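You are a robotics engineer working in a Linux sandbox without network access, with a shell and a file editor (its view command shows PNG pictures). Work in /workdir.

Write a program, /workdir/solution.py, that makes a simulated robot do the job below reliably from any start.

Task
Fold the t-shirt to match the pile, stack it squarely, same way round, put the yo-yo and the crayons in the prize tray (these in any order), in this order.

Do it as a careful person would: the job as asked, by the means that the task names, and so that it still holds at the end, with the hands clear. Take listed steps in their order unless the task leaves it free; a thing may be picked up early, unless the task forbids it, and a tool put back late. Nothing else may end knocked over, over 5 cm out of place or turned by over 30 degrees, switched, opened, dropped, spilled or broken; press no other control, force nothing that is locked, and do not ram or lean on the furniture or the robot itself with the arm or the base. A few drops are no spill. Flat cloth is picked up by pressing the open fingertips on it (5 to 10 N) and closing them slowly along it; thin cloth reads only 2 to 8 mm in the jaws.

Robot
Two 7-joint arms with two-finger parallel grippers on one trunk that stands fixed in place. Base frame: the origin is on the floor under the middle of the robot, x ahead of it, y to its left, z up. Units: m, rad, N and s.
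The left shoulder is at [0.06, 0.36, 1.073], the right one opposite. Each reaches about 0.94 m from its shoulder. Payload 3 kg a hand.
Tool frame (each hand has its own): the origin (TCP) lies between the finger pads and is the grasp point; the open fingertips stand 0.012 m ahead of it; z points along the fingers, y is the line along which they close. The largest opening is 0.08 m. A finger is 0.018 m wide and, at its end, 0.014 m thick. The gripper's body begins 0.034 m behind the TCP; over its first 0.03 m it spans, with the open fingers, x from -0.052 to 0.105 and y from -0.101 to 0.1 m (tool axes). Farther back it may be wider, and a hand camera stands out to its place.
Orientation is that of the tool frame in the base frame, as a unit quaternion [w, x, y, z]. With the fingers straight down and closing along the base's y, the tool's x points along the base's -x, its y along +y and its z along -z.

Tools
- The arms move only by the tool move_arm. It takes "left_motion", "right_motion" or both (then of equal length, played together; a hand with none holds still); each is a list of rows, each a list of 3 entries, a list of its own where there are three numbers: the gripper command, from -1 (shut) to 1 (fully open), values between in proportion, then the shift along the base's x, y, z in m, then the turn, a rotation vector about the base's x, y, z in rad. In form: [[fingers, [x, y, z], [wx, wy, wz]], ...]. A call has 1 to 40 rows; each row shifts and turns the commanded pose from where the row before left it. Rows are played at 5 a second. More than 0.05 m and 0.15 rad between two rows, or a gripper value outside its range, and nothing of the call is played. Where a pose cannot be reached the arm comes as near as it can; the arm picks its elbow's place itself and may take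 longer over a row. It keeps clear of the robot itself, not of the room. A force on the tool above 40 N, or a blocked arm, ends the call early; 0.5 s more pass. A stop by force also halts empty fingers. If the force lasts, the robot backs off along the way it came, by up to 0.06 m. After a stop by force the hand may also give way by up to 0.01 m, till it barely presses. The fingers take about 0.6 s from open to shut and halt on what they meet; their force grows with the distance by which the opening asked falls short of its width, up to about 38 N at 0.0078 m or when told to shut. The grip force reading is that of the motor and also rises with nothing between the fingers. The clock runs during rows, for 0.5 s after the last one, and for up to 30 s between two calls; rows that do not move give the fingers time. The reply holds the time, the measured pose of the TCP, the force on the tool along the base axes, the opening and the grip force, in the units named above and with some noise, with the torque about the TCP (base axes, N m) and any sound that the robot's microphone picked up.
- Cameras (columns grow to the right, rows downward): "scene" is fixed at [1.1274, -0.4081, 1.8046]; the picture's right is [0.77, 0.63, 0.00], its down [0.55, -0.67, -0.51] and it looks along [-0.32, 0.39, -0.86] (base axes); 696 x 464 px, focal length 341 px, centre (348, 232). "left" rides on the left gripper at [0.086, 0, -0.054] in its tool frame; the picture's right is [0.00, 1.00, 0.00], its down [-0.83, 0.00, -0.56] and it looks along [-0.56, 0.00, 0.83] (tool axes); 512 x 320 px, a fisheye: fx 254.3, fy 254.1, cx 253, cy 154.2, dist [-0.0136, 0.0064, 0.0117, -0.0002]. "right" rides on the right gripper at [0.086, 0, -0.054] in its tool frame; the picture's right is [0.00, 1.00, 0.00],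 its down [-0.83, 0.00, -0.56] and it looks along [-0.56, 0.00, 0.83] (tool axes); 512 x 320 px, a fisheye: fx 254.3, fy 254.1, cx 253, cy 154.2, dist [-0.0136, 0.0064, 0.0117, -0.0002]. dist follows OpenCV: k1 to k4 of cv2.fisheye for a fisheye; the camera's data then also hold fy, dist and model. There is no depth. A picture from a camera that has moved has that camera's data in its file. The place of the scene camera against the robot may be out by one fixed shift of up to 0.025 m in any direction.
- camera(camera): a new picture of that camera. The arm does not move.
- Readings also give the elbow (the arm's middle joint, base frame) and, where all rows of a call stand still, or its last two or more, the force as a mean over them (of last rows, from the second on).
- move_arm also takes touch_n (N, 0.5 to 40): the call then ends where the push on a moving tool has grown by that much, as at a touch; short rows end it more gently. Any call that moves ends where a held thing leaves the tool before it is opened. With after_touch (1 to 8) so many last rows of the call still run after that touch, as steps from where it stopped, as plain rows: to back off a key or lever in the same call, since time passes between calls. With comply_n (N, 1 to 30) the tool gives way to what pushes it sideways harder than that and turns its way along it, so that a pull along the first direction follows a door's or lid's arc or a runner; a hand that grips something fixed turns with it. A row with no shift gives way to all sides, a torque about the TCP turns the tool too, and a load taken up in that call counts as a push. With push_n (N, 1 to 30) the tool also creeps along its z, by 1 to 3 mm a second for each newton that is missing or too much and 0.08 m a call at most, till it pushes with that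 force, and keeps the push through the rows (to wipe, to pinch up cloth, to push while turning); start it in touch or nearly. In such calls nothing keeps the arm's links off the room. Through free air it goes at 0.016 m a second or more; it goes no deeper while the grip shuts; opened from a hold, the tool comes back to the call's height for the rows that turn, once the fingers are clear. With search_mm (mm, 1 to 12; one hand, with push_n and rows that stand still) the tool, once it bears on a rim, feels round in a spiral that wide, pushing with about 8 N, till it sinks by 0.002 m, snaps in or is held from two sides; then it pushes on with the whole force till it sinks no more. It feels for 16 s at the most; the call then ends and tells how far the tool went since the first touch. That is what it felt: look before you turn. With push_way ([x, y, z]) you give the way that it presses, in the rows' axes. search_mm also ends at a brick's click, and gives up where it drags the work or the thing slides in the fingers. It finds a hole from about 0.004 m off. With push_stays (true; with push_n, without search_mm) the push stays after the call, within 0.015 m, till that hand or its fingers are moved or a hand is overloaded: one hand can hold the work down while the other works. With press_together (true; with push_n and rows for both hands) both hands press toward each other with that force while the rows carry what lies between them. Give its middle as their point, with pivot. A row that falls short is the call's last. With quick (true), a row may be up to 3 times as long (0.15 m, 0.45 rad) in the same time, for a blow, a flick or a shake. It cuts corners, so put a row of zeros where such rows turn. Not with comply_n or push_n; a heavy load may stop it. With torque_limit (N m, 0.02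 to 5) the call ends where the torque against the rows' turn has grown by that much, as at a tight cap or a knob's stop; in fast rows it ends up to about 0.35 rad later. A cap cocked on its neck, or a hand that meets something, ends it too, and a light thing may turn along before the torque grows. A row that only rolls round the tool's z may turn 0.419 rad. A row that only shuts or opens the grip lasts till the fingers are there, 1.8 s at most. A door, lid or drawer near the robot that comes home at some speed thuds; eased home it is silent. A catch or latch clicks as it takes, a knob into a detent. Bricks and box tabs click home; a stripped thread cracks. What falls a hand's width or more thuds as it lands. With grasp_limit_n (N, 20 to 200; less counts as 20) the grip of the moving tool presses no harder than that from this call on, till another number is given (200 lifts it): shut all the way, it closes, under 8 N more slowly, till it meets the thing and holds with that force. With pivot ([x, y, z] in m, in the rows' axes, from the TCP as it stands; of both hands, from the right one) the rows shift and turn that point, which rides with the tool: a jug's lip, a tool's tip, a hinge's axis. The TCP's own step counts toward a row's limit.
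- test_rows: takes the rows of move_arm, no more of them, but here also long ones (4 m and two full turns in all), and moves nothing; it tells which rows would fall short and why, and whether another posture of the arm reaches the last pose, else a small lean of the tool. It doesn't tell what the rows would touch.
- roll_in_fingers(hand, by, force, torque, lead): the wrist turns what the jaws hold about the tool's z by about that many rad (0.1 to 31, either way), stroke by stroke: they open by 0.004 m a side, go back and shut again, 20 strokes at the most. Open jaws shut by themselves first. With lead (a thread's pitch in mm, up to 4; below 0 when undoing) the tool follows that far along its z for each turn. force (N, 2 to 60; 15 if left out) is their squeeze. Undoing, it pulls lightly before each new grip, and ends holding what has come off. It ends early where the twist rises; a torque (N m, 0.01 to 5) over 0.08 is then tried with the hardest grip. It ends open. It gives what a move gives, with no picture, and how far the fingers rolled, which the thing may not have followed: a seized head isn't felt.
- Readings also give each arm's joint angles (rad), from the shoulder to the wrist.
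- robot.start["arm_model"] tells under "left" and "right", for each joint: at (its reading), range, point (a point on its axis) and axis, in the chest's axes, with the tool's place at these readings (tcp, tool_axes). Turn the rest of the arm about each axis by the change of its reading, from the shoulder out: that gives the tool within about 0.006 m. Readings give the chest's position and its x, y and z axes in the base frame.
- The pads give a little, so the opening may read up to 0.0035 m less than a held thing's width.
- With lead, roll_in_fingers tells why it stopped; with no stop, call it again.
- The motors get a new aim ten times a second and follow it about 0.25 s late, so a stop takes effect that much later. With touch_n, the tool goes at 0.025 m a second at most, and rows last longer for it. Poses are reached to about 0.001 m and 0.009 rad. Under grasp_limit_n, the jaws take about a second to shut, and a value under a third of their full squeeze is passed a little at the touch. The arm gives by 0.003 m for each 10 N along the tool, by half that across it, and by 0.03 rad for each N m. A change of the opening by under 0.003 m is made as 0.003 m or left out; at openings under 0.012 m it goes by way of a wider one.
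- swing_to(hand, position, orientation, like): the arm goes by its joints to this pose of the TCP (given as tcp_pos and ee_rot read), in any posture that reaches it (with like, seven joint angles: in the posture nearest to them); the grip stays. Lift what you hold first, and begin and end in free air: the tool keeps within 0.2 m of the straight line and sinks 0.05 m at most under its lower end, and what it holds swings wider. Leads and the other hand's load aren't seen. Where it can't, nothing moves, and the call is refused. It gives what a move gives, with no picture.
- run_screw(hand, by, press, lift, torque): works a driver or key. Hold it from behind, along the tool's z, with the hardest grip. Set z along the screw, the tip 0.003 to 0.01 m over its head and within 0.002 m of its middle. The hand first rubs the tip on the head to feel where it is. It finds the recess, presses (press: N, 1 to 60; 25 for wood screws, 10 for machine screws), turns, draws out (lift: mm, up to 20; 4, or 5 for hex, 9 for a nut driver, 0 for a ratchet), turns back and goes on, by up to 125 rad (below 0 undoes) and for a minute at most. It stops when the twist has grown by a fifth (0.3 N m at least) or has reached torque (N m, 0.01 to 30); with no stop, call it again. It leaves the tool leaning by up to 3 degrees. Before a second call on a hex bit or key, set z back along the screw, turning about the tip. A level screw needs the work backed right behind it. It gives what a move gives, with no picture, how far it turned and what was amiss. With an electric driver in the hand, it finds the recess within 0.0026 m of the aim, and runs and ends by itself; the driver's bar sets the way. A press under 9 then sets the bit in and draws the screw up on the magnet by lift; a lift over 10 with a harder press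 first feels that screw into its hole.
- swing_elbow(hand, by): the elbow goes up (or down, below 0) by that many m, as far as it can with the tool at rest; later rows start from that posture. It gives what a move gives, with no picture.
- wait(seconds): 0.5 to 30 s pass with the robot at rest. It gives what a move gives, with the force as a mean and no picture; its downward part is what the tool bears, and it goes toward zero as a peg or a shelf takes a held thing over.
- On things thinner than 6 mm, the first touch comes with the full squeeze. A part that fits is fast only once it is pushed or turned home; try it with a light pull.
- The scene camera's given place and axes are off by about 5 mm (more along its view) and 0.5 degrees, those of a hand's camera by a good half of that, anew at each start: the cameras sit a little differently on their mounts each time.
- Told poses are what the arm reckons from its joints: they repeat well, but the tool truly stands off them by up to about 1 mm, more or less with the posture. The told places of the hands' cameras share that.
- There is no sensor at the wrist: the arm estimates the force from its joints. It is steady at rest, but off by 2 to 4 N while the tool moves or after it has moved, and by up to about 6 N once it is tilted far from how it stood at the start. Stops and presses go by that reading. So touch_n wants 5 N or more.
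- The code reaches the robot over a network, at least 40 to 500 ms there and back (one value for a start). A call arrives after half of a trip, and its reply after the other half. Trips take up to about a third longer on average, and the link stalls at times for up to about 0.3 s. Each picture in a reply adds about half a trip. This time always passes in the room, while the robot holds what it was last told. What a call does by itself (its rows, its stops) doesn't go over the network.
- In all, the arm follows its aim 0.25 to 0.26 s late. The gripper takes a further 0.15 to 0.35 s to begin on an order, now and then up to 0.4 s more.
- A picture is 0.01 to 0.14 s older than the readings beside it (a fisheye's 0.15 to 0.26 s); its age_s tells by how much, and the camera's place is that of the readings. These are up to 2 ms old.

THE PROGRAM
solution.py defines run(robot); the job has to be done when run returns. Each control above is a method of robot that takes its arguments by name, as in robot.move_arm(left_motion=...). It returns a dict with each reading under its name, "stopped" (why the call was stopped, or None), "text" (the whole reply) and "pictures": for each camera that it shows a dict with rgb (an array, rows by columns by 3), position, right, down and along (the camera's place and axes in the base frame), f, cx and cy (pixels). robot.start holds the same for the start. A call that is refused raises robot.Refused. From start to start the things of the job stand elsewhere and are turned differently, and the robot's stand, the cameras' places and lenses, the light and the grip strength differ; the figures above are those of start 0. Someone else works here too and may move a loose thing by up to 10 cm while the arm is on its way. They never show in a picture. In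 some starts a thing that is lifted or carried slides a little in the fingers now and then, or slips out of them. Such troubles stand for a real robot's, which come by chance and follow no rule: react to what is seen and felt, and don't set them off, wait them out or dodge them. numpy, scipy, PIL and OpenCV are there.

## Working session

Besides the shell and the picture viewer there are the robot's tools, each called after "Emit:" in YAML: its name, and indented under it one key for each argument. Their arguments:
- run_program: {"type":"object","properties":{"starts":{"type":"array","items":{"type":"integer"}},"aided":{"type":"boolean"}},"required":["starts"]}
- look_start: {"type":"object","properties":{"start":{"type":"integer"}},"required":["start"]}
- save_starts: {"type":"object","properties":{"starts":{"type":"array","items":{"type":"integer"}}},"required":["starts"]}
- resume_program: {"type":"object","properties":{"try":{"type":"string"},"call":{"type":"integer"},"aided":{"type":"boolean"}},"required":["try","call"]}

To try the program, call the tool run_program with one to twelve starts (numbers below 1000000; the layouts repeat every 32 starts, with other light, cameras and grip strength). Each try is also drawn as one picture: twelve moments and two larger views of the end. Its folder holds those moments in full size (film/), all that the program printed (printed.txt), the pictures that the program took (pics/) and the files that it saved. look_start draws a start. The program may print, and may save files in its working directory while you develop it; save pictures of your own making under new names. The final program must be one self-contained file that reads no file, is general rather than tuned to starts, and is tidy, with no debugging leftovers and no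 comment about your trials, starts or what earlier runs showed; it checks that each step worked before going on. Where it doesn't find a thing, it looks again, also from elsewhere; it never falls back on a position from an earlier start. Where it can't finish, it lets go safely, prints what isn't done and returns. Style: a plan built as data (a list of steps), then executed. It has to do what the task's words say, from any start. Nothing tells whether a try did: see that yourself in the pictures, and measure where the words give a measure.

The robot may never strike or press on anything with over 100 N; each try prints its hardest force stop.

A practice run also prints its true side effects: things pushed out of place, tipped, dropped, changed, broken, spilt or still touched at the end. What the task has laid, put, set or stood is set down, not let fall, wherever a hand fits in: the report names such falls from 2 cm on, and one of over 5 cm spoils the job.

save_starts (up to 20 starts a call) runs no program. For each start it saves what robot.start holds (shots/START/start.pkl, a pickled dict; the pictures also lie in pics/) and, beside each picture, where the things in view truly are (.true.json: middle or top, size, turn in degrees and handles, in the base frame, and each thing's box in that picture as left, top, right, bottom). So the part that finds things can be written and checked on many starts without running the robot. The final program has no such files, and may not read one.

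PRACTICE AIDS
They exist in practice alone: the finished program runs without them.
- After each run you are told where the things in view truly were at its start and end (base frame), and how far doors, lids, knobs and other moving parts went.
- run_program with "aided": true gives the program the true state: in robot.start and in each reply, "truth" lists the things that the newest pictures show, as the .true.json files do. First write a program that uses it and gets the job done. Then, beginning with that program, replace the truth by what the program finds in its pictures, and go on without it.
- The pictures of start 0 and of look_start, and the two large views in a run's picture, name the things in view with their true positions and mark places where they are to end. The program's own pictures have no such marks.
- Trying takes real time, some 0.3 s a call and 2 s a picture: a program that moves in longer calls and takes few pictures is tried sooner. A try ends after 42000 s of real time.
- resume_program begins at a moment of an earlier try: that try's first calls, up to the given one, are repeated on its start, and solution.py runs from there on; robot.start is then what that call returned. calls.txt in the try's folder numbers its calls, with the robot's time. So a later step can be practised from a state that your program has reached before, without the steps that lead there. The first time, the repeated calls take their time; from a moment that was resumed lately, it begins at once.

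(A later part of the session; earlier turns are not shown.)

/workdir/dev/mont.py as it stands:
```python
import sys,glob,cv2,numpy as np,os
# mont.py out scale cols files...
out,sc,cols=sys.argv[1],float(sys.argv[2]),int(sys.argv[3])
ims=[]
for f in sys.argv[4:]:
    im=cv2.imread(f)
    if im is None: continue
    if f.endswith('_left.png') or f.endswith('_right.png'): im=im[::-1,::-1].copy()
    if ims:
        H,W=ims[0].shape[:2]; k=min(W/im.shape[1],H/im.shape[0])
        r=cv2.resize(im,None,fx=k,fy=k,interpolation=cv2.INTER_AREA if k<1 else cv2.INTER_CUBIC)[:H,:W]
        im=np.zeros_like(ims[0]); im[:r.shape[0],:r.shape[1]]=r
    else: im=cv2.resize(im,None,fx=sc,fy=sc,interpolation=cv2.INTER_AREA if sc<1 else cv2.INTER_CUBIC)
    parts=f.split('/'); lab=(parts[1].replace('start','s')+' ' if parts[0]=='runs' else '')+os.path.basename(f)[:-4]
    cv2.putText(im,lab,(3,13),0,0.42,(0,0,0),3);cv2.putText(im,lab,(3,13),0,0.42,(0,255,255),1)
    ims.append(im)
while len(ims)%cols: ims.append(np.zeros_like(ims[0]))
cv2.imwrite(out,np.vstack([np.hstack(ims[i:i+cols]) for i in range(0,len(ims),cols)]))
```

View /workdir/tmp/a.png

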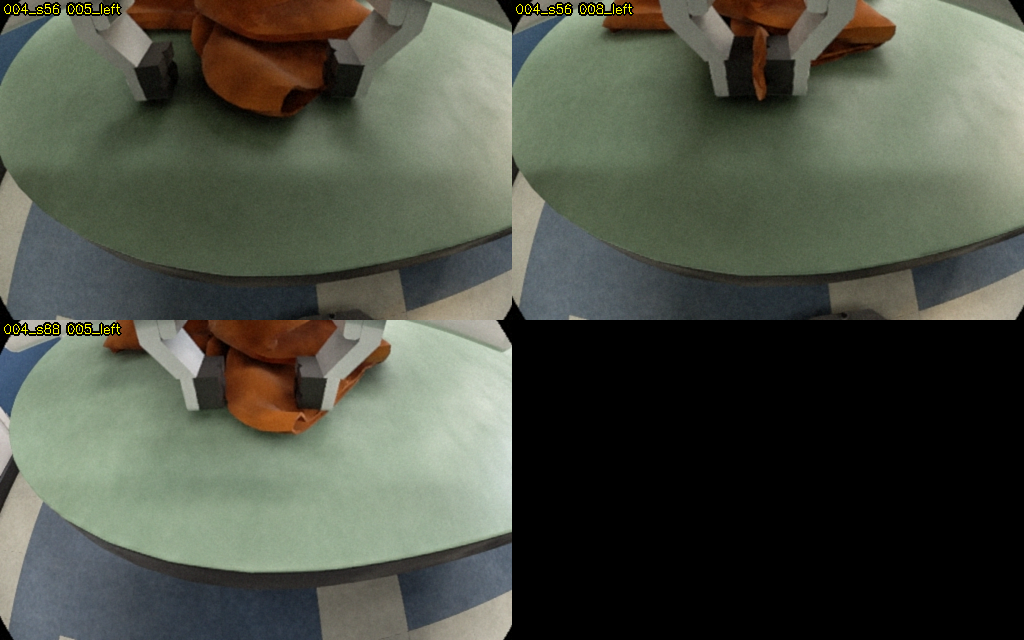

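```bash
cd /workdir && cat > dev/core.py <<'EOF'
import time, pickle, os, sys, json
import numpy as np, cv2
from scipy.spatial.transform import Rotation as Rot

HANDS = ('left', 'right')
SHOULDER = {'left': np.array([0.06, 0.36, 1.073]), 'right': np.array([0.06, -0.36, 1.073])}
def rot(v): return Rot.from_rotvec(v).as_matrix()
DOWN = np.diag([-1., 1., -1.])
def down(yaw=0., pitch=0., roll=0.):
    return rot([0, 0, yaw]) @ rot([0, pitch, 0]) @ rot([roll, 0, 0]) @ DOWN
def P(xy, z): return np.array([xy[0], xy[1], z])
def unit(v): v = np.asarray(v, float); return v / np.linalg.norm(v)
def ang(v): return np.arctan2(v[1], v[0])
def way(a): return np.array([np.cos(a), np.sin(a)])
def wrap(a, per=2*np.pi): return (a + per / 2) % per - per / 2
def view(target, dist, yaw=0, pitch=0.42):
    R = down(yaw, pitch)
    al = R @ np.array([-0.56, 0, 0.83]); up = -R @ np.array([-0.83, 0, -0.56])
    v = al * np.cos(0.17) + up * np.sin(0.17)
    return np.array(target) - v * dist - R @ np.array([0.086, 0, -0.054]), R
LOG = open('log.txt', 'w') if os.path.basename(os.path.dirname(os.getcwd())) == 'runs' else sys.stdout
def log(*a): print(*a, file=LOG, flush=True)
np.set_printoptions(precision=3, suppress=True, linewidth=200)

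class Bot:
    def __init__(s, robot):
        s.r = robot; s.last = robot.start; s.n = 0; s.calls = 0
        s.gap = {h: (0. if robot.start[h+'_grasp_force'] > 4 else robot.start[h+'_gripper_width']) for h in HANDS}
        s.t0 = time.time(); s.T = {}
        s.note(robot.start)
    def note(s, d):
        for t in sorted(d.get('truth') or [], key=lambda t: t.get('centre', [0, 0, 0])[2]): s.T[t['name']] = t
    def corners(s): return np.array(s.T['orange t-shirt']['own_corners'] + [s.T['orange t-shirt']['neck']])
    def pos(s, h): return np.array(s.last[h + '_tcp_pos'])
    def R(s, h):
        w, x, y, z = s.last[h + '_ee_rot']; return Rot.from_quat([x, y, z, w]).as_matrix()
    def rows(s, tag='rows', **kw):
        s.last = d = s.r.move_arm(**kw); s.calls += 1
        log('%3d %-10s t=%.1f real=%.0f' % (s.calls, tag, d['clock'], time.time() - s.t0), *['%s %s F%s w%.1f g%.0f' % (h[0], np.array(d[h + '_tcp_pos']), d[h + '_contact_force'], d[h + '_gripper_width']*1e3, d[h + '_grasp_force']) for h in HANDS if h+'_motion' in kw], (d['stopped'] or '')[:110])
        return d
    def go(s, tag='go', speed=0.24, turn=0.72, hold=0, **kw):
        """each hand: (p,R) or list of (p,R)"""
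        paths = {h: kw.pop(h) for h in HANDS if h in kw}
        paths = {h: (p if isinstance(p, list) else [p]) for h, p in paths.items()}
        m = max(map(len, paths.values()))
        at = {h: (s.pos(h), s.R(h)) for h in paths}; rows = {h: [] for h in paths}
        for k in range(m):
            d = {}; n = 1
            for h, path in paths.items():
                p, R = path[min(k, len(path) - 1)]
                p = at[h][0] if p is None else np.array(p, float); R = at[h][1] if R is None else R
                d[h] = p - at[h][0], Rot.from_matrix(R @ at[h][1].T).as_rotvec(); at[h] = p, R
                n = max(n, int(np.ceil(np.linalg.norm(d[h][0]) / speed * 5)), int(np.ceil(np.linalg.norm(d[h][1]) / turn * 5)))
            for h in paths: rows[h] += [[float(np.clip(s.gap[h] / 0.04 - 1, -1, 1)), (d[h][0] / n).tolist(), (d[h][1] / n).tolist()]] * n
        for h in paths: rows[h] += [[rows[h][-1][0], [0, 0, 0], [0, 0, 0]]] * hold
        N = len(next(iter(rows.values())))
        for i in range(0, N, 40):
            s.rows(tag, **{h + '_motion': r[i:i+40] for h, r in rows.items()}, **kw)
            if s.last['stopped']: break
        for h in paths:
            e = np.linalg.norm(s.pos(h) - at[h][0])
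            if e > 0.008 and 'touch_n' not in kw: log('   SHORT', h, round(e, 3), [l for l in s.last['text'].split('\n') if ':' not in l[:25]])
        return s.last
    def jaws(s, tag='jaws', n=1, hold=0, **kw):
        goals = {h: kw.pop(h) for h in HANDS if h in kw}
        r = {h + '_motion': [[float(np.clip(g / 0.04 - 1, -1, 1)), [0, 0, 0 if n == 1 else 0.0002 * (-1) ** i], [0, 0, 0]] for i, g in enumerate(list(np.linspace(s.gap[h], v, n + 1)[1:]) + [v] * hold)] for h, v in goals.items()}
        s.gap.update(goals)
        return s.rows(tag, **r, **kw)
    def look(s, cam, tag=''):
        d = s.r.camera(camera=cam); s.calls += 1
        p = d['pictures'][cam]; s.note(d); s.n += 1
        pickle.dump(dict(p, truth=d.get('truth'), read={k: v for k, v in s.last.items() if k not in ('pictures', 'text')}), open('p%03d_%s_%s.pkl' % (s.n, tag, cam), 'wb'))
        cv2.imwrite('p%03d_%s_%s.png' % (s.n, tag, cam), p['rgb'][..., ::-1])
        sh = s.T.get('orange t-shirt')
        log('%3d look' % s.calls, s.n, cam, tag, *([sh['own_corners'], sh['neck'], sh['lies_open'], sh['top_z']] if sh else []))
        return p
    def pinch(s, zt, gap=0.04, n=1, press=6, ck={}, **goals):
        """goals: hand=(xy,R)"""
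        for h in goals: s.gap[h] = gap
        s.go('above', **{h: [(P(xy, zt + 0.08), R), (P(xy, zt + 0.024), R)] for h, (xy, R) in goals.items()})
        for h, (xy, R) in goals.items():
            s.go('touch', speed=0.02, touch_n=press, **{h: (P(xy, zt + 0.004), None)})
        s.jaws('pinch', n=n, hold=(1 if n > 1 else 0), **{h: 0. for h in goals}, **ck)
EOF
cat > dev/e3.py <<'EOF'
def run(robot):
    b = Bot(robot)
    st = int(os.getcwd().split('start')[-1]); k = STARTS.index(st)
    zt = b.T['yo-yo']['foot_top_z'][0]
    H = np.array(b.T['orange t-shirt']['centre'])
    b.go(left=view([0.55, 0.33, zt], 0.62), right=view([0.55, -0.33, zt], 0.62), hold=1)
    b.look('left', 'survey'); b.look('right', 'survey'); b.look('scene', 'survey')
    pile = np.array(b.T['folded orange t-shirt']['centre'])
    x0 = (H[0] + pile[0]) / 2 - 0.19; y0 = pile[1] + 0.14
    nclose = (1, 4)[k % 2]
    c = b.corners()[3]
    b.gap['left'] = 0.05
    b.pinch(zt, gap=0.05, n=nclose, left=(c[:2] + [0.015, 0], down()))
    b.go('lift', left=[(P(c, zt + 0.45), None), (P([x0 + 0.15, y0 + 0.12], zt + 0.60), down(-0.5))], right=view([x0 + 0.15, y0 - 0.15, zt], 0.5))
    b.go('lay', left=[(P([x0 + 0.14, y0 + 0.25], zt + 0.35), None), (P([x0 + 0.13, y0 + 0.45], zt + 0.17), None), (P([x0 + 0.12, y0 + 0.72], zt + 0.10), None)])
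    b.go(right=view([x0 + 0.15, y0 + 0.25, zt], 0.45))
    b.look('right', 'cone')
    c = b.corners()[1]; d = unit(b.pos('left')[:2] - c[:2])
    b.pinch(zt, gap=0.05, n=nclose, right=(c[:2] + 0.025 * d, down(ang(d) - (0, np.pi / 2)[k // 2 % 2])))
    b.look('right', 'hem')
    ym = y0 + 0.36; span = 0.50
    def both(x, z, span, yl=-1.4, yr=None):
        return dict(left=(P([x, ym + span / 2], zt + z), down(yl) if yl is not None else None), right=(P([x, ym - span / 2], zt + z), down(yr) if yr is not None else None))
    def chain(*ps): return {h: [p[h] for p in ps] for h in HANDS}
    b.go('diag', **chain(both(x0 + 0.15, 0.45, span), both(x0 + 0.38, 0.42, span)))
    b.look('scene', 'diag')
    b.go('lay2', **chain(both(x0 + 0.32, 0.25, span), both(x0 + 0.18, 0.10, span), both(x0 + 0.03, 0.04, span)))
    b.jaws(left=0.06, right=0.06)
    b.gap['right'] = 0.08
    b.go(left=[(b.pos('left') + [0, 0, 0.1], None), (P([0.35, ym + 0.45], zt + 0.3), None)], right=[(b.pos('right') + [0, 0, 0.1], None), view([x0 + 0.2, ym, zt], 0.58)])
    b.look('right', 'diag')
    C = b.corners(); d = unit(C[3, :2] - C[2, :2]); m = np.array(b.T['orange t-shirt']['centre'][:2])
    dl, dr = unit(m - C[3, :2]), unit(m - C[2, :2])
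    b.pinch(zt, gap=0.05, n=nclose, left=(C[3, :2] + 0.022 * dl, down(ang(dl))), right=(C[2, :2] + 0.022 * dr, down(wrap(ang(dr) - 0.3, np.pi) + 0.3)))
    yr = 1.57 if abs(ang(dr) - 0.3) < np.pi / 2 else -1.57
    span = 0.46
    b.go('sleeves', **chain(both(x0 + 0.15, 0.5, span, -1.57, yr), both(x0 + 0.42, 0.47, span, None)))
    b.look('scene', 'hang')
    b.go('lay3', **chain(both(x0 + 0.36, 0.3, span, None), both(x0 + 0.2, 0.11, span, None), both(x0 + 0.04, 0.035, span, None)))
    b.jaws(left=0.06, right=0.06)
    b.gap['right'] = 0.08
    b.go(left=[(b.pos('left') + [0, 0, 0.1], None), (P([0.35, ym + 0.45], zt + 0.3), None)], right=[(b.pos('right') + [0, 0, 0.1], None), view([x0 + 0.22, ym, zt], 0.6)])
    b.look('right', 'flat'); b.look('scene', 'flat')
STARTS = [24, 56, 32, 50, 20, 25, 17, 19]
EOF
cat dev/core.py dev/e3.py > solution.py; python3 -m py_compile solution.py
```

```text
(no output)
```

Emit:
run_program:
  starts: [24,56,32,50,20,25,17,19]
  aided: true

```text
start 24: the program ran to its end; ended at 72 s after 32 calls; force stops 2, the hardest at 124 N; side effects: none; picture: runs/009_start24/film.png
truly, at the start (base frame, m): orange t-shirt middle [0.435, 0.237, 0.763], its own corners (two of the hem, then the upper outer ends) [[0.461, 0.183, 0.742], [0.413, 0.207, 0.738], [0.468, 0.248, 0.738], [0.289, 0.229, 0.744]], the middle of its top edge [0.395, 0.276, 0.738], 20% lying open; yo-yo middle [0.634, 0.146, 0.753], turned -92.0 degrees; tray top [0.759, -0.458, 0.741], turned -100.0 degrees; crayons middle [0.572, 0.358, 0.747], turned -52.0 degrees; pizza box leaflet middle [0.83, 0.209, 0.869], turned -87.0 degrees; folded orange t-shirt middle [0.478, -0.444, 0.768], turned -90.0 degrees; prize tray middle [0.759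, -0.458, 0.752], turned -100.0 degrees; folded orange t-shirt middle [0.476, -0.455, 0.747], turned -93.0 degrees
truly, at the end (base frame, m): orange t-shirt middle [0.441, 0.024, 0.748], its own corners (two of the hem, then the upper outer ends) [[0.505, 0.005, 0.738], [0.288, -0.199, 0.738], [0.623, -0.152, 0.739], [0.377, 0.294, 0.738]], the middle of its top edge [0.514, 0.048, 0.738], 49% lying open; yo-yo middle [0.634, 0.146, 0.753], turned -92.0 degrees; tray top [0.759, -0.458, 0.741], turned -100.0 degrees; crayons middle [0.572, 0.358, 0.747], turned -52.0 degrees; folded orange t-shirt middle [0.478, -0.444, 0.768], turned -90.0 degrees; folded orange t-shirt middle [0.476, -0.455, 0.747], turned -93.0 degrees; pizza box leaflet middle [0.83, 0.209, 0.869], turned -87.0 degrees

start 56: the program ran to its end; ended at 97 s after 32 calls; force stops 0; side effects: none; picture: runs/009_start56/film.png
truly, at the start (base frame, m): orange t-shirt middle [0.435, 0.237, 0.77], its own corners (two of the hem, then the upper outer ends) [[0.461, 0.183, 0.749], [0.413, 0.207, 0.745], [0.468, 0.248, 0.745], [0.289, 0.229, 0.751]], the middle of its top edge [0.395, 0.276, 0.745], 20% lying open; yo-yo middle [0.634, 0.146, 0.76], turned -92.0 degrees; tray top [0.759, -0.458, 0.748], turned -100.0 degrees; crayons middle [0.572, 0.358, 0.754], turned -52.0 degrees; pizza box leaflet middle [0.83, 0.209, 0.876], turned -87.0 degrees; folded orange t-shirt middle [0.478, -0.444, 0.775], turned -90.0 degrees; prize tray middle [0.759, -0.458, 0.759], turned -100.0 degrees; folded orange t-shirt middle [0.476, -0.455, 0.754], turned -93.0 degrees
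truly, at the end (base frame, m): orange t-shirt middle [0.429, 0.053, 0.751], its own corners (two of the hem, then the upper outer ends) [[0.654, 0.199, 0.745], [0.648, -0.109, 0.753], [0.309, -0.208, 0.754], [0.315, 0.315, 0.749]], the middle of its top edge [0.422, 0.053, 0.75], 70% lying open; yo-yo middle [0.634, 0.146, 0.76], turned -92.0 degrees; tray top [0.759, -0.458, 0.748], turned -100.0 degrees; crayons middle [0.572, 0.358, 0.754], turned -52.0 degrees; folded orange t-shirt middle [0.478, -0.444, 0.775], turned -90.0 degrees; folded orange t-shirt middle [0.476, -0.455, 0.754], turned -93.0 degrees

start 32: the program crashed; ended at 3 s after 4 calls; force stops 0; side effects: none; picture: runs/009_start32/film.png
truly, at the start (base frame, m): orange t-shirt middle [0.416, 0.249, 0.764], its own corners (two of the hem, then the upper outer ends) [[0.433, 0.191, 0.743], [0.389, 0.223, 0.739], [0.45, 0.255, 0.739], [0.271, 0.264, 0.745]], the middle of its top edge [0.383, 0.293, 0.739], 21% lying open; yo-yo middle [0.646, 0.221, 0.754], turned -23.0 degrees; tray top [0.664, -0.328, 0.742], turned -122.0 degrees; crayons middle [0.645, 0.378, 0.748], turned 99.0 degrees
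truly, at the end (base frame, m): orange t-shirt middle [0.416, 0.249, 0.764], its own corners (two of the hem, then the upper outer ends) [[0.433, 0.191, 0.743], [0.389, 0.223, 0.739], [0.45, 0.255, 0.739], [0.271, 0.264, 0.745]], the middle of its top edge [0.383, 0.293, 0.739], 21% lying open; yo-yo middle [0.646, 0.221, 0.754], turned -23.0 degrees; tray top [0.664, -0.328, 0.742], turned -122.0 degrees; crayons middle [0.645, 0.378, 0.748], turned 99.0 degrees
Traceback (most recent call last):
  File "solution.py", line 91, in run
    pile = np.array(b.T['folded orange t-shirt']['centre'])
                    ~~~^^^^^^^^^^^^^^^^^^^^^^^^^
KeyError: 'folded orange t-shirt'

start 50: the program crashed; ended at 3 s after 4 calls; force stops 0; side effects: none; picture: runs/009_start50/film.png
truly, at the start (base frame, m): orange t-shirt middle [0.437, 0.207, 0.771], its own corners (two of the hem, then the upper outer ends) [[0.466, 0.155, 0.75], [0.417, 0.176, 0.746], [0.47, 0.221, 0.745], [0.292, 0.19, 0.751]], the middle of its top edge [0.395, 0.243, 0.746], 20% lying open; yo-yo middle [0.66, 0.192, 0.76], turned 141.0 degrees; tray top [0.837, -0.47, 0.748], turned -88.0 degrees; crayons middle [0.57, 0.355, 0.754], turned -98.0 degrees; pizza box leaflet middle [0.827, 0.197, 0.877], turned -84.0 degrees
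truly, at the end (base frame, m): orange t-shirt middle [0.437, 0.207, 0.771], its own corners (two of the hem, then the upper outer ends) [[0.466, 0.155, 0.75], [0.417, 0.176, 0.746], [0.47, 0.221, 0.745], [0.292, 0.19, 0.751]], the middle of its top edge [0.395, 0.243, 0.746], 20% lying open; yo-yo middle [0.66, 0.192, 0.76], turned 141.0 degrees; tray top [0.837, -0.47, 0.748], turned -88.0 degrees; crayons middle [0.57, 0.355, 0.754], turned -98.0 degrees
Traceback (most recent call last):
  File "solution.py", line 91, in run
    pile = np.array(b.T['folded orange t-shirt']['centre'])
                    ~~~^^^^^^^^^^^^^^^^^^^^^^^^^
KeyError: 'folded orange t-shirt'

start 20: the program crashed; ended at 4 s after 4 calls; force stops 0; side effects: none; picture: runs/009_start20/film.png
truly, at the start (base frame, m): orange t-shirt middle [0.414, 0.112, 0.775], its own corners (two of the hem, then the upper outer ends) [[0.428, 0.054, 0.755], [0.386, 0.088, 0.751], [0.449, 0.117, 0.75], [0.27, 0.134, 0.756]], the middle of its top edge [0.383, 0.158, 0.751], 21% lying open; yo-yo middle [0.592, 0.068, 0.765], turned 97.0 degrees; tray top [0.77, -0.476, 0.753], turned -80.0 degrees; crayons middle [0.654, 0.237, 0.759], turned -56.0 degrees; pizza box leaflet middle [0.817, 0.116, 0.882], turned -90.0 degrees
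truly, at the end (base frame, m): orange t-shirt middle [0.414, 0.112, 0.775], its own corners (two of the hem, then the upper outer ends) [[0.428, 0.054, 0.755], [0.386, 0.088, 0.751], [0.449, 0.117, 0.75], [0.27, 0.134, 0.756]], the middle of its top edge [0.383, 0.158, 0.751], 21% lying open; yo-yo middle [0.592, 0.068, 0.765], turned 97.0 degrees; tray top [0.77, -0.476, 0.753], turned -80.0 degrees; crayons middle [0.654, 0.237, 0.759], turned -56.0 degrees
Traceback (most recent call last):
  File "solution.py", line 91, in run
    pile = np.array(b.T['folded orange t-shirt']['centre'])
                    ~~~^^^^^^^^^^^^^^^^^^^^^^^^^
KeyError: 'folded orange t-shirt'

start 25: the program ran to its end; ended at 88 s after 32 calls; force stops 2, the hardest at 222 N; side effects: none; picture: runs/009_start25/film.png
truly, at the start (base frame, m): orange t-shirt middle [0.476, 0.149, 0.774], its own corners (two of the hem, then the upper outer ends) [[0.5, 0.095, 0.753], [0.453, 0.12, 0.75], [0.509, 0.16, 0.749], [0.33, 0.144, 0.755]], the middle of its top edge [0.436, 0.188, 0.75], 20% lying open; yo-yo middle [0.717, 0.103, 0.764], turned -106.0 degrees; tray top [0.806, -0.494, 0.752], turned -89.0 degrees; crayons middle [0.694, 0.315, 0.758], turned -134.0 degrees; folded orange t-shirt middle [0.518, -0.459, 0.779], turned -96.0 degrees; folded orange t-shirt middle [0.515, -0.474, 0.758], turned -99.0 degrees
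truly, at the end (base frame, m): orange t-shirt middle [0.441, 0.025, 0.756], its own corners (two of the hem, then the upper outer ends) [[0.623, 0.06, 0.75], [0.41, -0.135, 0.749], [0.351, -0.221, 0.767], [0.359, 0.297, 0.764]], the middle of its top edge [0.468, 0.034, 0.768], 50% lying open; yo-yo middle [0.717, 0.103, 0.764], turned -106.0 degrees; tray top [0.806, -0.494, 0.752], turned -89.0 degrees; crayons middle [0.694, 0.315, 0.758], turned -134.0 degrees

start 17: the program crashed; ended at 3 s after 4 calls; force stops 0; side effects: none; picture: runs/009_start17/film.png
truly, at the start (base frame, m): orange t-shirt middle [0.52, 0.259, 0.758], its own corners (two of the hem, then the upper outer ends) [[0.534, 0.201, 0.737], [0.492, 0.234, 0.733], [0.554, 0.263, 0.733], [0.375, 0.28, 0.739]], the middle of its top edge [0.488, 0.304, 0.733], 20% lying open; yo-yo middle [0.714, 0.144, 0.748], turned -6.0 degrees; tray top [0.724, -0.433, 0.736], turned -93.0 degrees; crayons middle [0.725, 0.237, 0.742], turned 76.0 degrees
truly, at the end (base frame, m): orange t-shirt middle [0.52, 0.259, 0.758], its own corners (two of the hem, then the upper outer ends) [[0.534, 0.201, 0.737], [0.492, 0.234, 0.733], [0.554, 0.263, 0.733], [0.375, 0.28, 0.739]], the middle of its top edge [0.488, 0.304, 0.733], 20% lying open; yo-yo middle [0.714, 0.144, 0.748], turned -6.0 degrees; tray top [0.724, -0.433, 0.736], turned -93.0 degrees; crayons middle [0.725, 0.237, 0.742], turned 76.0 degrees
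Traceback (most recent call last):
  File "solution.py", line 91, in run
    pile = np.array(b.T['folded orange t-shirt']['centre'])
                    ~~~^^^^^^^^^^^^^^^^^^^^^^^^^
KeyError: 'folded orange t-shirt'

start 19: the program crashed; ended at 2 s after 4 calls; force stops 0; side effects: none; picture: runs/009_start19/film.png
truly, at the start (base frame, m): orange t-shirt middle [0.467, 0.15, 0.769], its own corners (two of the hem, then the upper outer ends) [[0.486, 0.094, 0.748], [0.441, 0.123, 0.744], [0.501, 0.158, 0.743], [0.321, 0.16, 0.749]], the middle of its top edge [0.431, 0.193, 0.744], 20% lying open; yo-yo middle [0.658, 0.101, 0.758], turned -107.0 degrees; tray top [0.76, -0.482, 0.746], turned -118.0 degrees; crayons middle [0.692, 0.218, 0.752], turned -69.0 degrees; pizza box leaflet middle [0.854, 0.172, 0.875], turned -88.0 degrees
truly, at the end (base frame, m): orange t-shirt middle [0.467, 0.15, 0.769], its own corners (two of the hem, then the upper outer ends) [[0.486, 0.094, 0.748], [0.441, 0.123, 0.744], [0.501, 0.158, 0.743], [0.321, 0.16, 0.749]], the middle of its top edge [0.431, 0.193, 0.744], 20% lying open; yo-yo middle [0.658, 0.101, 0.758], turned -107.0 degrees; tray top [0.76, -0.482, 0.746], turned -118.0 degrees; crayons middle [0.692, 0.218, 0.752], turned -69.0 degrees
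Traceback (most recent call last):
  File "solution.py", line 91, in run
    pile = np.array(b.T['folded orange t-shirt']['centre'])
                    ~~~^^^^^^^^^^^^^^^^^^^^^^^^^
KeyError: 'folded orange t-shirt'
```

```bash
cd /workdir; cut -c1-190 runs/005_start24/log.txt; grep -H pinch runs/005*/log.txt | cut -c10-170; python3 dev/mont.py tmp/a.png 0.8 3 $(for d in runs/005*; do ls $d/p*cone_right.png $d/p*diag_right.png $d/p*flat_right.png; done)
```

```text
cut: runs/005_start24/log.txt: No such file or directory
grep: runs/005*/log.txt: No such file or directory
ls: cannot access 'runs/005*/p*cone_right.png': No such file or directory
ls: cannot access 'runs/005*/p*diag_right.png': No such file or directory
ls: cannot access 'runs/005*/p*flat_right.png': No such file or directory
Traceback (most recent call last):
  File "/workdir/dev/mont.py", line 18, in <module>
    cv2.imwrite(out,np.vstack([np.hstack(ims[i:i+cols]) for i in range(0,len(ims),cols)]))
                    ~~~~~~~~~^^^^^^^^^^^^^^^^^^^^^^^^^^^^^^^^^^^^^^^^^^^^^^^^^^^^^^^^^^^^
ValueError: need at least one array to concatenate
```

View /workdir/tmp/a.png

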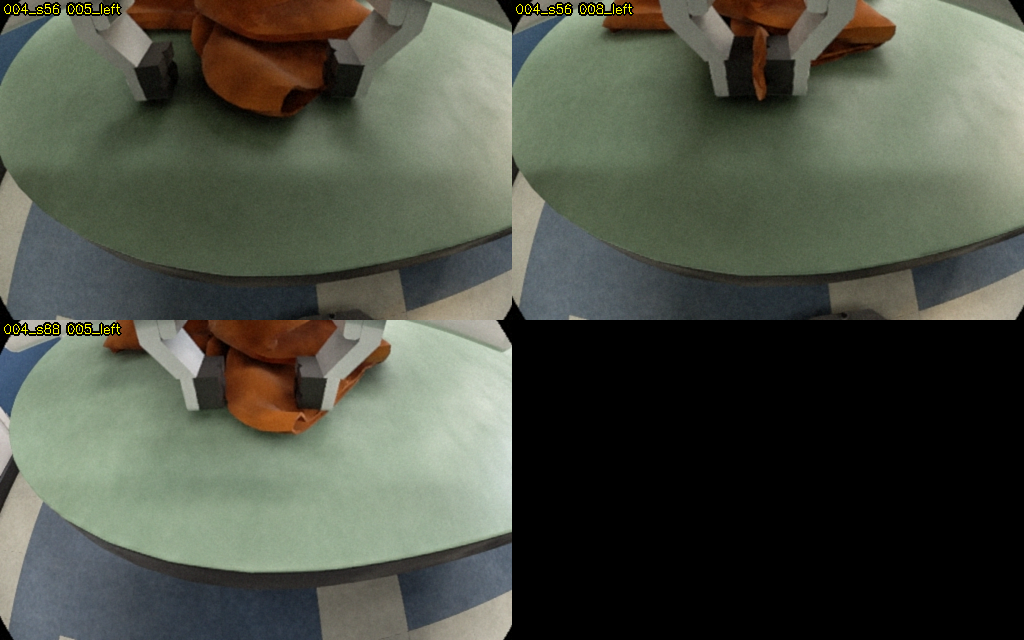

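```bash
cd /workdir && cat > dev/last.sh <<'EOF'
ls /workdir/runs | tail -1 | cut -d_ -f1
EOF
N=$(sh dev/last.sh); cut -c1-230 runs/${N}_start24/log.txt | tail -n +5; grep -H -E "pinch|stopped.*(40|above|block)|SHORT" runs/${N}_start{56,25}/log.txt | cut -c10-260; python3 dev/mont.py tmp/a.png 0.9 3 $(for d in runs/${N}_start{24,25,56}; do ls $d/p*cone_right.png $d/p*diag_right.png $d/p*flat_right.png; done)
```

```text
  5 above      t=8.8 real=15 l [0.303 0.23  0.76 ] F[1.3, 0.8, -2.1] w50.0 g0 
  6 touch      t=10.4 real=40 l [0.303 0.229 0.751] F[1.5, -1.3, 0.8] w50.0 g1 stopped in row 4 (left hand): the force on the tool changed by as much as was asked; the commanded pose now li
  7 pinch      t=12.2 real=61 l [0.304 0.229 0.751] F[1.2, -0.4, 1.3] w3.0 g35 
  8 lift       t=17.5 real=128 l [ 0.412 -0.168  1.331] F[-0.8, -1.5, -1.4] w3.0 g35 r [ 0.472 -0.453  1.153] F[1.7, -0.2, 1.7] w80.0 g0 
   SHORT left 0.018 ['left hand out of reach, approached as far as the arm can: row 20 (row 20: the arm is stretched; short by 0.018 m and 0.017 rad)', "left joints allow a turn about the tool's z of: [4.014, -1.745]", "right join
  9 lay        t=22.4 real=180 l [0.385 0.415 0.838] F[0.0, -1.0, -1.3] w3.0 g35 
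 10 go         t=25.0 real=208 r [ 0.472 -0.054  1.104] F[0.3, -0.6, 1.2] w80.0 g0 
 11 look 4 right cone [[0.449, 0.088, 0.756], [0.404, -0.101, 0.739], [0.441, 0.027, 0.738], [0.376, 0.422, 0.841]] [0.34, 0.203, 0.744] 0.41 0.845
 12 above      t=29.0 real=250 r [ 0.403 -0.076  0.761] F[0.3, -0.9, 0.8] w50.0 g0 
 13 touch      t=30.6 real=265 r [ 0.404 -0.076  0.752] F[-1.3, -1.3, 3.5] w50.0 g0 stopped in row 5 (right hand): the force on the tool changed by as much as was asked; the commanded pose now l
 14 pinch      t=36.4 real=327 r [ 0.404 -0.076  0.752] F[0.1, 0.0, 3.4] w3.5 g11 
 15 look 5 right hem [[0.449, 0.087, 0.756], [0.395, -0.092, 0.746], [0.44, 0.027, 0.738], [0.376, 0.422, 0.841]] [0.34, 0.203, 0.745] 0.38 0.845
 16 diag       t=41.3 real=374 l [0.646 0.306 1.156] F[1.4, -0.2, -1.7] w3.0 g35 r [ 0.645 -0.195  1.157] F[1.2, 0.4, 1.5] w3.5 g10 
 17 look 6 scene diag [[0.635, -0.009, 0.908], [0.636, -0.21, 1.149], [0.69, -0.054, 0.802], [0.645, 0.318, 1.16]] [0.67, 0.202, 0.911] 0.21 1.164
 18 lay2       t=46.1 real=415 l [0.298 0.307 0.778] F[1.1, 0.4, -1.1] w3.0 g35 r [ 0.297 -0.194  0.775] F[0.2, -0.5, 1.5] w3.5 g10 
 19 jaws       t=47.9 real=426 l [0.298 0.306 0.778] F[-0.3, 0.3, -1.9] w59.5 g0 r [ 0.298 -0.194  0.776] F[0.3, -0.7, 1.2] w59.5 g0 
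 20 go         t=51.9 real=429 l [0.298 0.306 0.788] F[-0.8, -1.2, -1.4] w59.5 g0 r [ 0.297 -0.194  0.808] F[0.2, -0.2, 0.6] w79.5 g0 
   SHORT left 0.323 ['left hand out of reach, approached as far as the arm can: row 1 (row 1: joint 4 at its end (1 is at the shoulder); short by 0.022 m and 0.0 rad)', "left joints allow a turn about the tool's z of: [2.618, -2.2
   SHORT right 0.541 ['left hand out of reach, approached as far as the arm can: row 1 (row 1: joint 4 at its end (1 is at the shoulder); short by 0.022 m and 0.0 rad)', "left joints allow a turn about the tool's z of: [2.618, -2.
 21 look 7 right diag [[0.504, -0.018, 0.738], [0.284, -0.214, 0.738], [0.646, -0.057, 0.745], [0.281, 0.312, 0.747]] [0.535, 0.203, 0.738] 0.65 0.776
 22 above      t=56.8 real=437 l [0.298 0.308 0.75 ] F[-0.2, 0.4, -0.9] w49.5 g0 r [ 0.629 -0.047  0.776] F[1.1, -0.7, 0.0] w49.5 g0 stopped in row 17 (left hand): the force on the tool passed its limit at 124 N (the readings are 
   SHORT left 0.02 ["left joints allow a turn about the tool's z of: [5.236, -1.92]", "right joints allow a turn about the tool's z of: [1.745, -5.061]", 'stopped in row 17 (left hand): the force on the tool passed its limit at 12
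   SHORT right 0.015 ["left joints allow a turn about the tool's z of: [5.236, -1.92]", "right joints allow a turn about the tool's z of: [1.745, -5.061]", 'stopped in row 17 (left hand): the force on the tool passed its limit at 
 23 touch      t=58.4 real=444 l [0.296 0.305 0.749] F[0.6, -1.8, -1.2] w49.5 g0 stopped in row 2 (left hand): the force on the tool passed its limit at 40 N (the readings are from after the 
 24 touch      t=61.0 real=455 r [ 0.628 -0.047  0.752] F[0.6, -0.9, 4.2] w49.5 g0 stopped in row 9 (right hand): the force on the tool changed by as much as was asked; the commanded pose now l
 25 pinch      t=63.4 real=490 l [0.296 0.305 0.749] F[0.6, -1.8, -1.0] w3.0 g35 r [ 0.627 -0.047  0.751] F[-0.6, -2.2, 4.7] w3.7 g35 
 26 sleeves    t=66.2 real=540 l [0.334 0.298 0.901] F[-0.4, -0.4, -1.3] w3.0 g35 r [ 0.557 -0.089  0.913] F[1.8, -0.1, 0.9] w3.7 g35 
   SHORT left 0.467 ['left hand out of reach, approached as far as the arm can: row 4 (row 4: joint 5, 6 at its end (1 is at the shoulder); short by 0.011 m and 0.017 rad)', "left joints allow a turn about the tool's z of: [5.236,
   SHORT right 0.332 ['left hand out of reach, approached as far as the arm can: row 4 (row 4: joint 5, 6 at its end (1 is at the shoulder); short by 0.011 m and 0.017 rad)', "left joints allow a turn about the tool's z of: [5.236
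 27 look 8 scene hang [[0.501, 0.008, 0.738], [0.285, -0.197, 0.738], [0.575, -0.103, 0.912], [0.332, 0.311, 0.903]] [0.496, 0.129, 0.786] 0.45 0.916
 28 lay3       t=67.6 real=560 l [0.345 0.297 0.904] F[0.6, -1.6, -3.7] w3.0 g35 r [ 0.567 -0.102  0.931] F[-0.8, -0.5, 2.0] w3.7 g35 
   SHORT left 0.138 ['left hand out of reach, approached as far as the arm can: row 1 (row 1: joint 5, 6 at its end (1 is at the shoulder); short by 0.034 m and 0.017 rad)', "left joints allow a turn about the tool's z of: [5.061,
   SHORT right 0.314 ['left hand out of reach, approached as far as the arm can: row 1 (row 1: joint 5, 6 at its end (1 is at the shoulder); short by 0.034 m and 0.017 rad)', "left joints allow a turn about the tool's z of: [5.061
 29 jaws       t=69.8 real=583 l [0.345 0.297 0.905] F[0.5, -1.5, -3.5] w60.0 g0 r [ 0.567 -0.102  0.931] F[-1.0, -1.0, 2.3] w59.7 g0 
 30 go         t=71.2 real=584 l [0.345 0.297 0.904] F[-1.4, 0.0, -1.2] w60.0 g0 r [ 0.567 -0.102  0.963] F[-0.6, -3.2, 1.1] w79.8 g0 
   SHORT left 0.247 ['left hand out of reach, approached as far as the arm can: row 1 (row 1: joint 5, 6 at its end (1 is at the shoulder); short by 0.033 m and 0.0 rad)', "left joints allow a turn about the tool's z of: [5.061, -
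   SHORT right 0.331 ['left hand out of reach, approached as far as the arm can: row 1 (row 1: joint 5, 6 at its end (1 is at the shoulder); short by 0.033 m and 0.0 rad)', "left joints allow a turn about the tool's z of: [5.061, 
 31 look 9 right flat [[0.505, 0.005, 0.738], [0.288, -0.199, 0.738], [0.623, -0.152, 0.739], [0.377, 0.294, 0.738]] [0.514, 0.048, 0.738] 0.49 0.784
 32 look 10 scene flat [[0.505, 0.005, 0.738], [0.288, -0.199, 0.738], [0.623, -0.152, 0.739], [0.377, 0.294, 0.738]] [0.514, 0.048, 0.738] 0.49 0.784
start56/log.txt:  7 pinch      t=17.1 real=142 l [0.304 0.229 0.758] F[-1.6, 0.8, 3.3] w3.8 g9 
start56/log.txt:   SHORT left 0.023 ['left hand out of reach, approached as far as the arm can: row 20 (row 20: the arm is stretched; short by 0.023 m and 0.017 rad)', "left joints allow a turn about the tool's z of: [4.014, -1.745]", "right joints al
start56/log.txt: 14 pinch      t=43.8 real=372 r [ 0.431 -0.076  0.759] F[-0.4, -0.7, 2.9] w4.2 g5 
start56/log.txt:   SHORT left 0.314 ['left hand out of reach, approached as far as the arm can: row 1 (row 1: joint 4 at its end (1 is at the shoulder); short by 0.009 m and 0.0 rad)', "left joints allow a turn about the tool's z of: [1.396, -4.189]",
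start56/log.txt:   SHORT right 0.54 ['left hand out of reach, approached as far as the arm can: row 1 (row 1: joint 4 at its end (1 is at the shoulder); short by 0.009 m and 0.0 rad)', "left joints allow a turn about the tool's z of: [1.396, -4.189]",
start56/log.txt: 25 pinch      t=82.8 real=677 l [0.297 0.295 0.756] F[-1.1, 1.7, 0.9] w4.6 g7 r [ 0.616 -0.053  0.759] F[0.5, -0.7, 3.0] w4.6 g10 
start56/log.txt:   SHORT left 0.282 ["left hand out of reach, approached as far as the arm can: row 3 (row 3: the arm would meet the robot's body; short by 0.006 m and 0.0 rad)", "left joints allow a turn about the tool's z of: [1.396, -4.189]", "righ
start56/log.txt:   SHORT right 0.504 ["left hand out of reach, approached as far as the arm can: row 3 (row 3: the arm would meet the robot's body; short by 0.006 m and 0.0 rad)", "left joints allow a turn about the tool's z of: [1.396, -4.189]", "rig
start25/log.txt:  7 pinch      t=17.4 real=128 l [0.345 0.144 0.763] F[-1.0, -1.4, -0.1] w4.0 g5 
start25/log.txt:   SHORT left 0.053 ['left hand out of reach, approached as far as the arm can: row 18 (row 18: the arm is stretched; short by 0.009 m and 0.017 rad)', "left joints allow a turn about the tool's z of: [4.189, -1.571]", "right joints al
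start25/log.txt: 14 pinch      t=44.8 real=368 r [ 0.439 -0.084  0.763] F[-0.5, 1.2, 2.4] w4.0 g11 
start25/log.txt:   SHORT left 0.319 ['left hand out of reach, approached as far as the arm can: row 1 (row 1: joint 4 at its end (1 is at the shoulder); short by 0.02 m and 0.0 rad)', "left joints allow a turn about the tool's z of: [0.349, -2.967]", 
start25/log.txt:   SHORT right 0.54 ['left hand out of reach, approached as far as the arm can: row 1 (row 1: joint 4 at its end (1 is at the shoulder); short by 0.02 m and 0.0 rad)', "left joints allow a turn about the tool's z of: [0.349, -2.967]", 
start25/log.txt:   SHORT left 0.021 ["left joints allow a turn about the tool's z of: [3.665, -4.363]", "right joints allow a turn about the tool's z of: [1.571, -5.061]", 'stopped in row 17 (left hand): the force on the tool passed its limit at 222 N
start25/log.txt:   SHORT right 0.012 ["left joints allow a turn about the tool's z of: [3.665, -4.363]", "right joints allow a turn about the tool's z of: [1.571, -5.061]", 'stopped in row 17 (left hand): the force on the tool passed its limit at 222 
start25/log.txt: 25 pinch      t=71.3 real=554 l [0.326 0.287 0.761] F[2.0, -1.3, -1.3] w4.0 g14 r [ 0.654 -0.069  0.763] F[-1.2, 0.5, 2.5] w4.3 g14 stopped in row 4 (left hand): the force on the tool passed its limit at 65 N (the readings are from af
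start25/log.txt:   SHORT left 0.57 ['left hand out of reach, approached as far as the arm can: row 2 (row 2: joint 4 at its end (1 is at the shoulder); short by 0.041 m and 0.017 rad)', "left joints allow a turn about the tool's z of: [0.0, -2.793]", 
start25/log.txt:   SHORT right 0.402 ['left hand out of reach, approached as far as the arm can: row 2 (row 2: joint 4 at its end (1 is at the shoulder); short by 0.041 m and 0.017 rad)', "left joints allow a turn about the tool's z of: [0.0, -2.793]"
start25/log.txt:   SHORT right 0.039 ['right hand out of reach, approached as far as the arm can: row 14 (row 14: the arm is stretched; short by 0.039 m and 0.052 rad)', "left joints allow a turn about the tool's z of: [2.793, -4.887]", "right joints 
```

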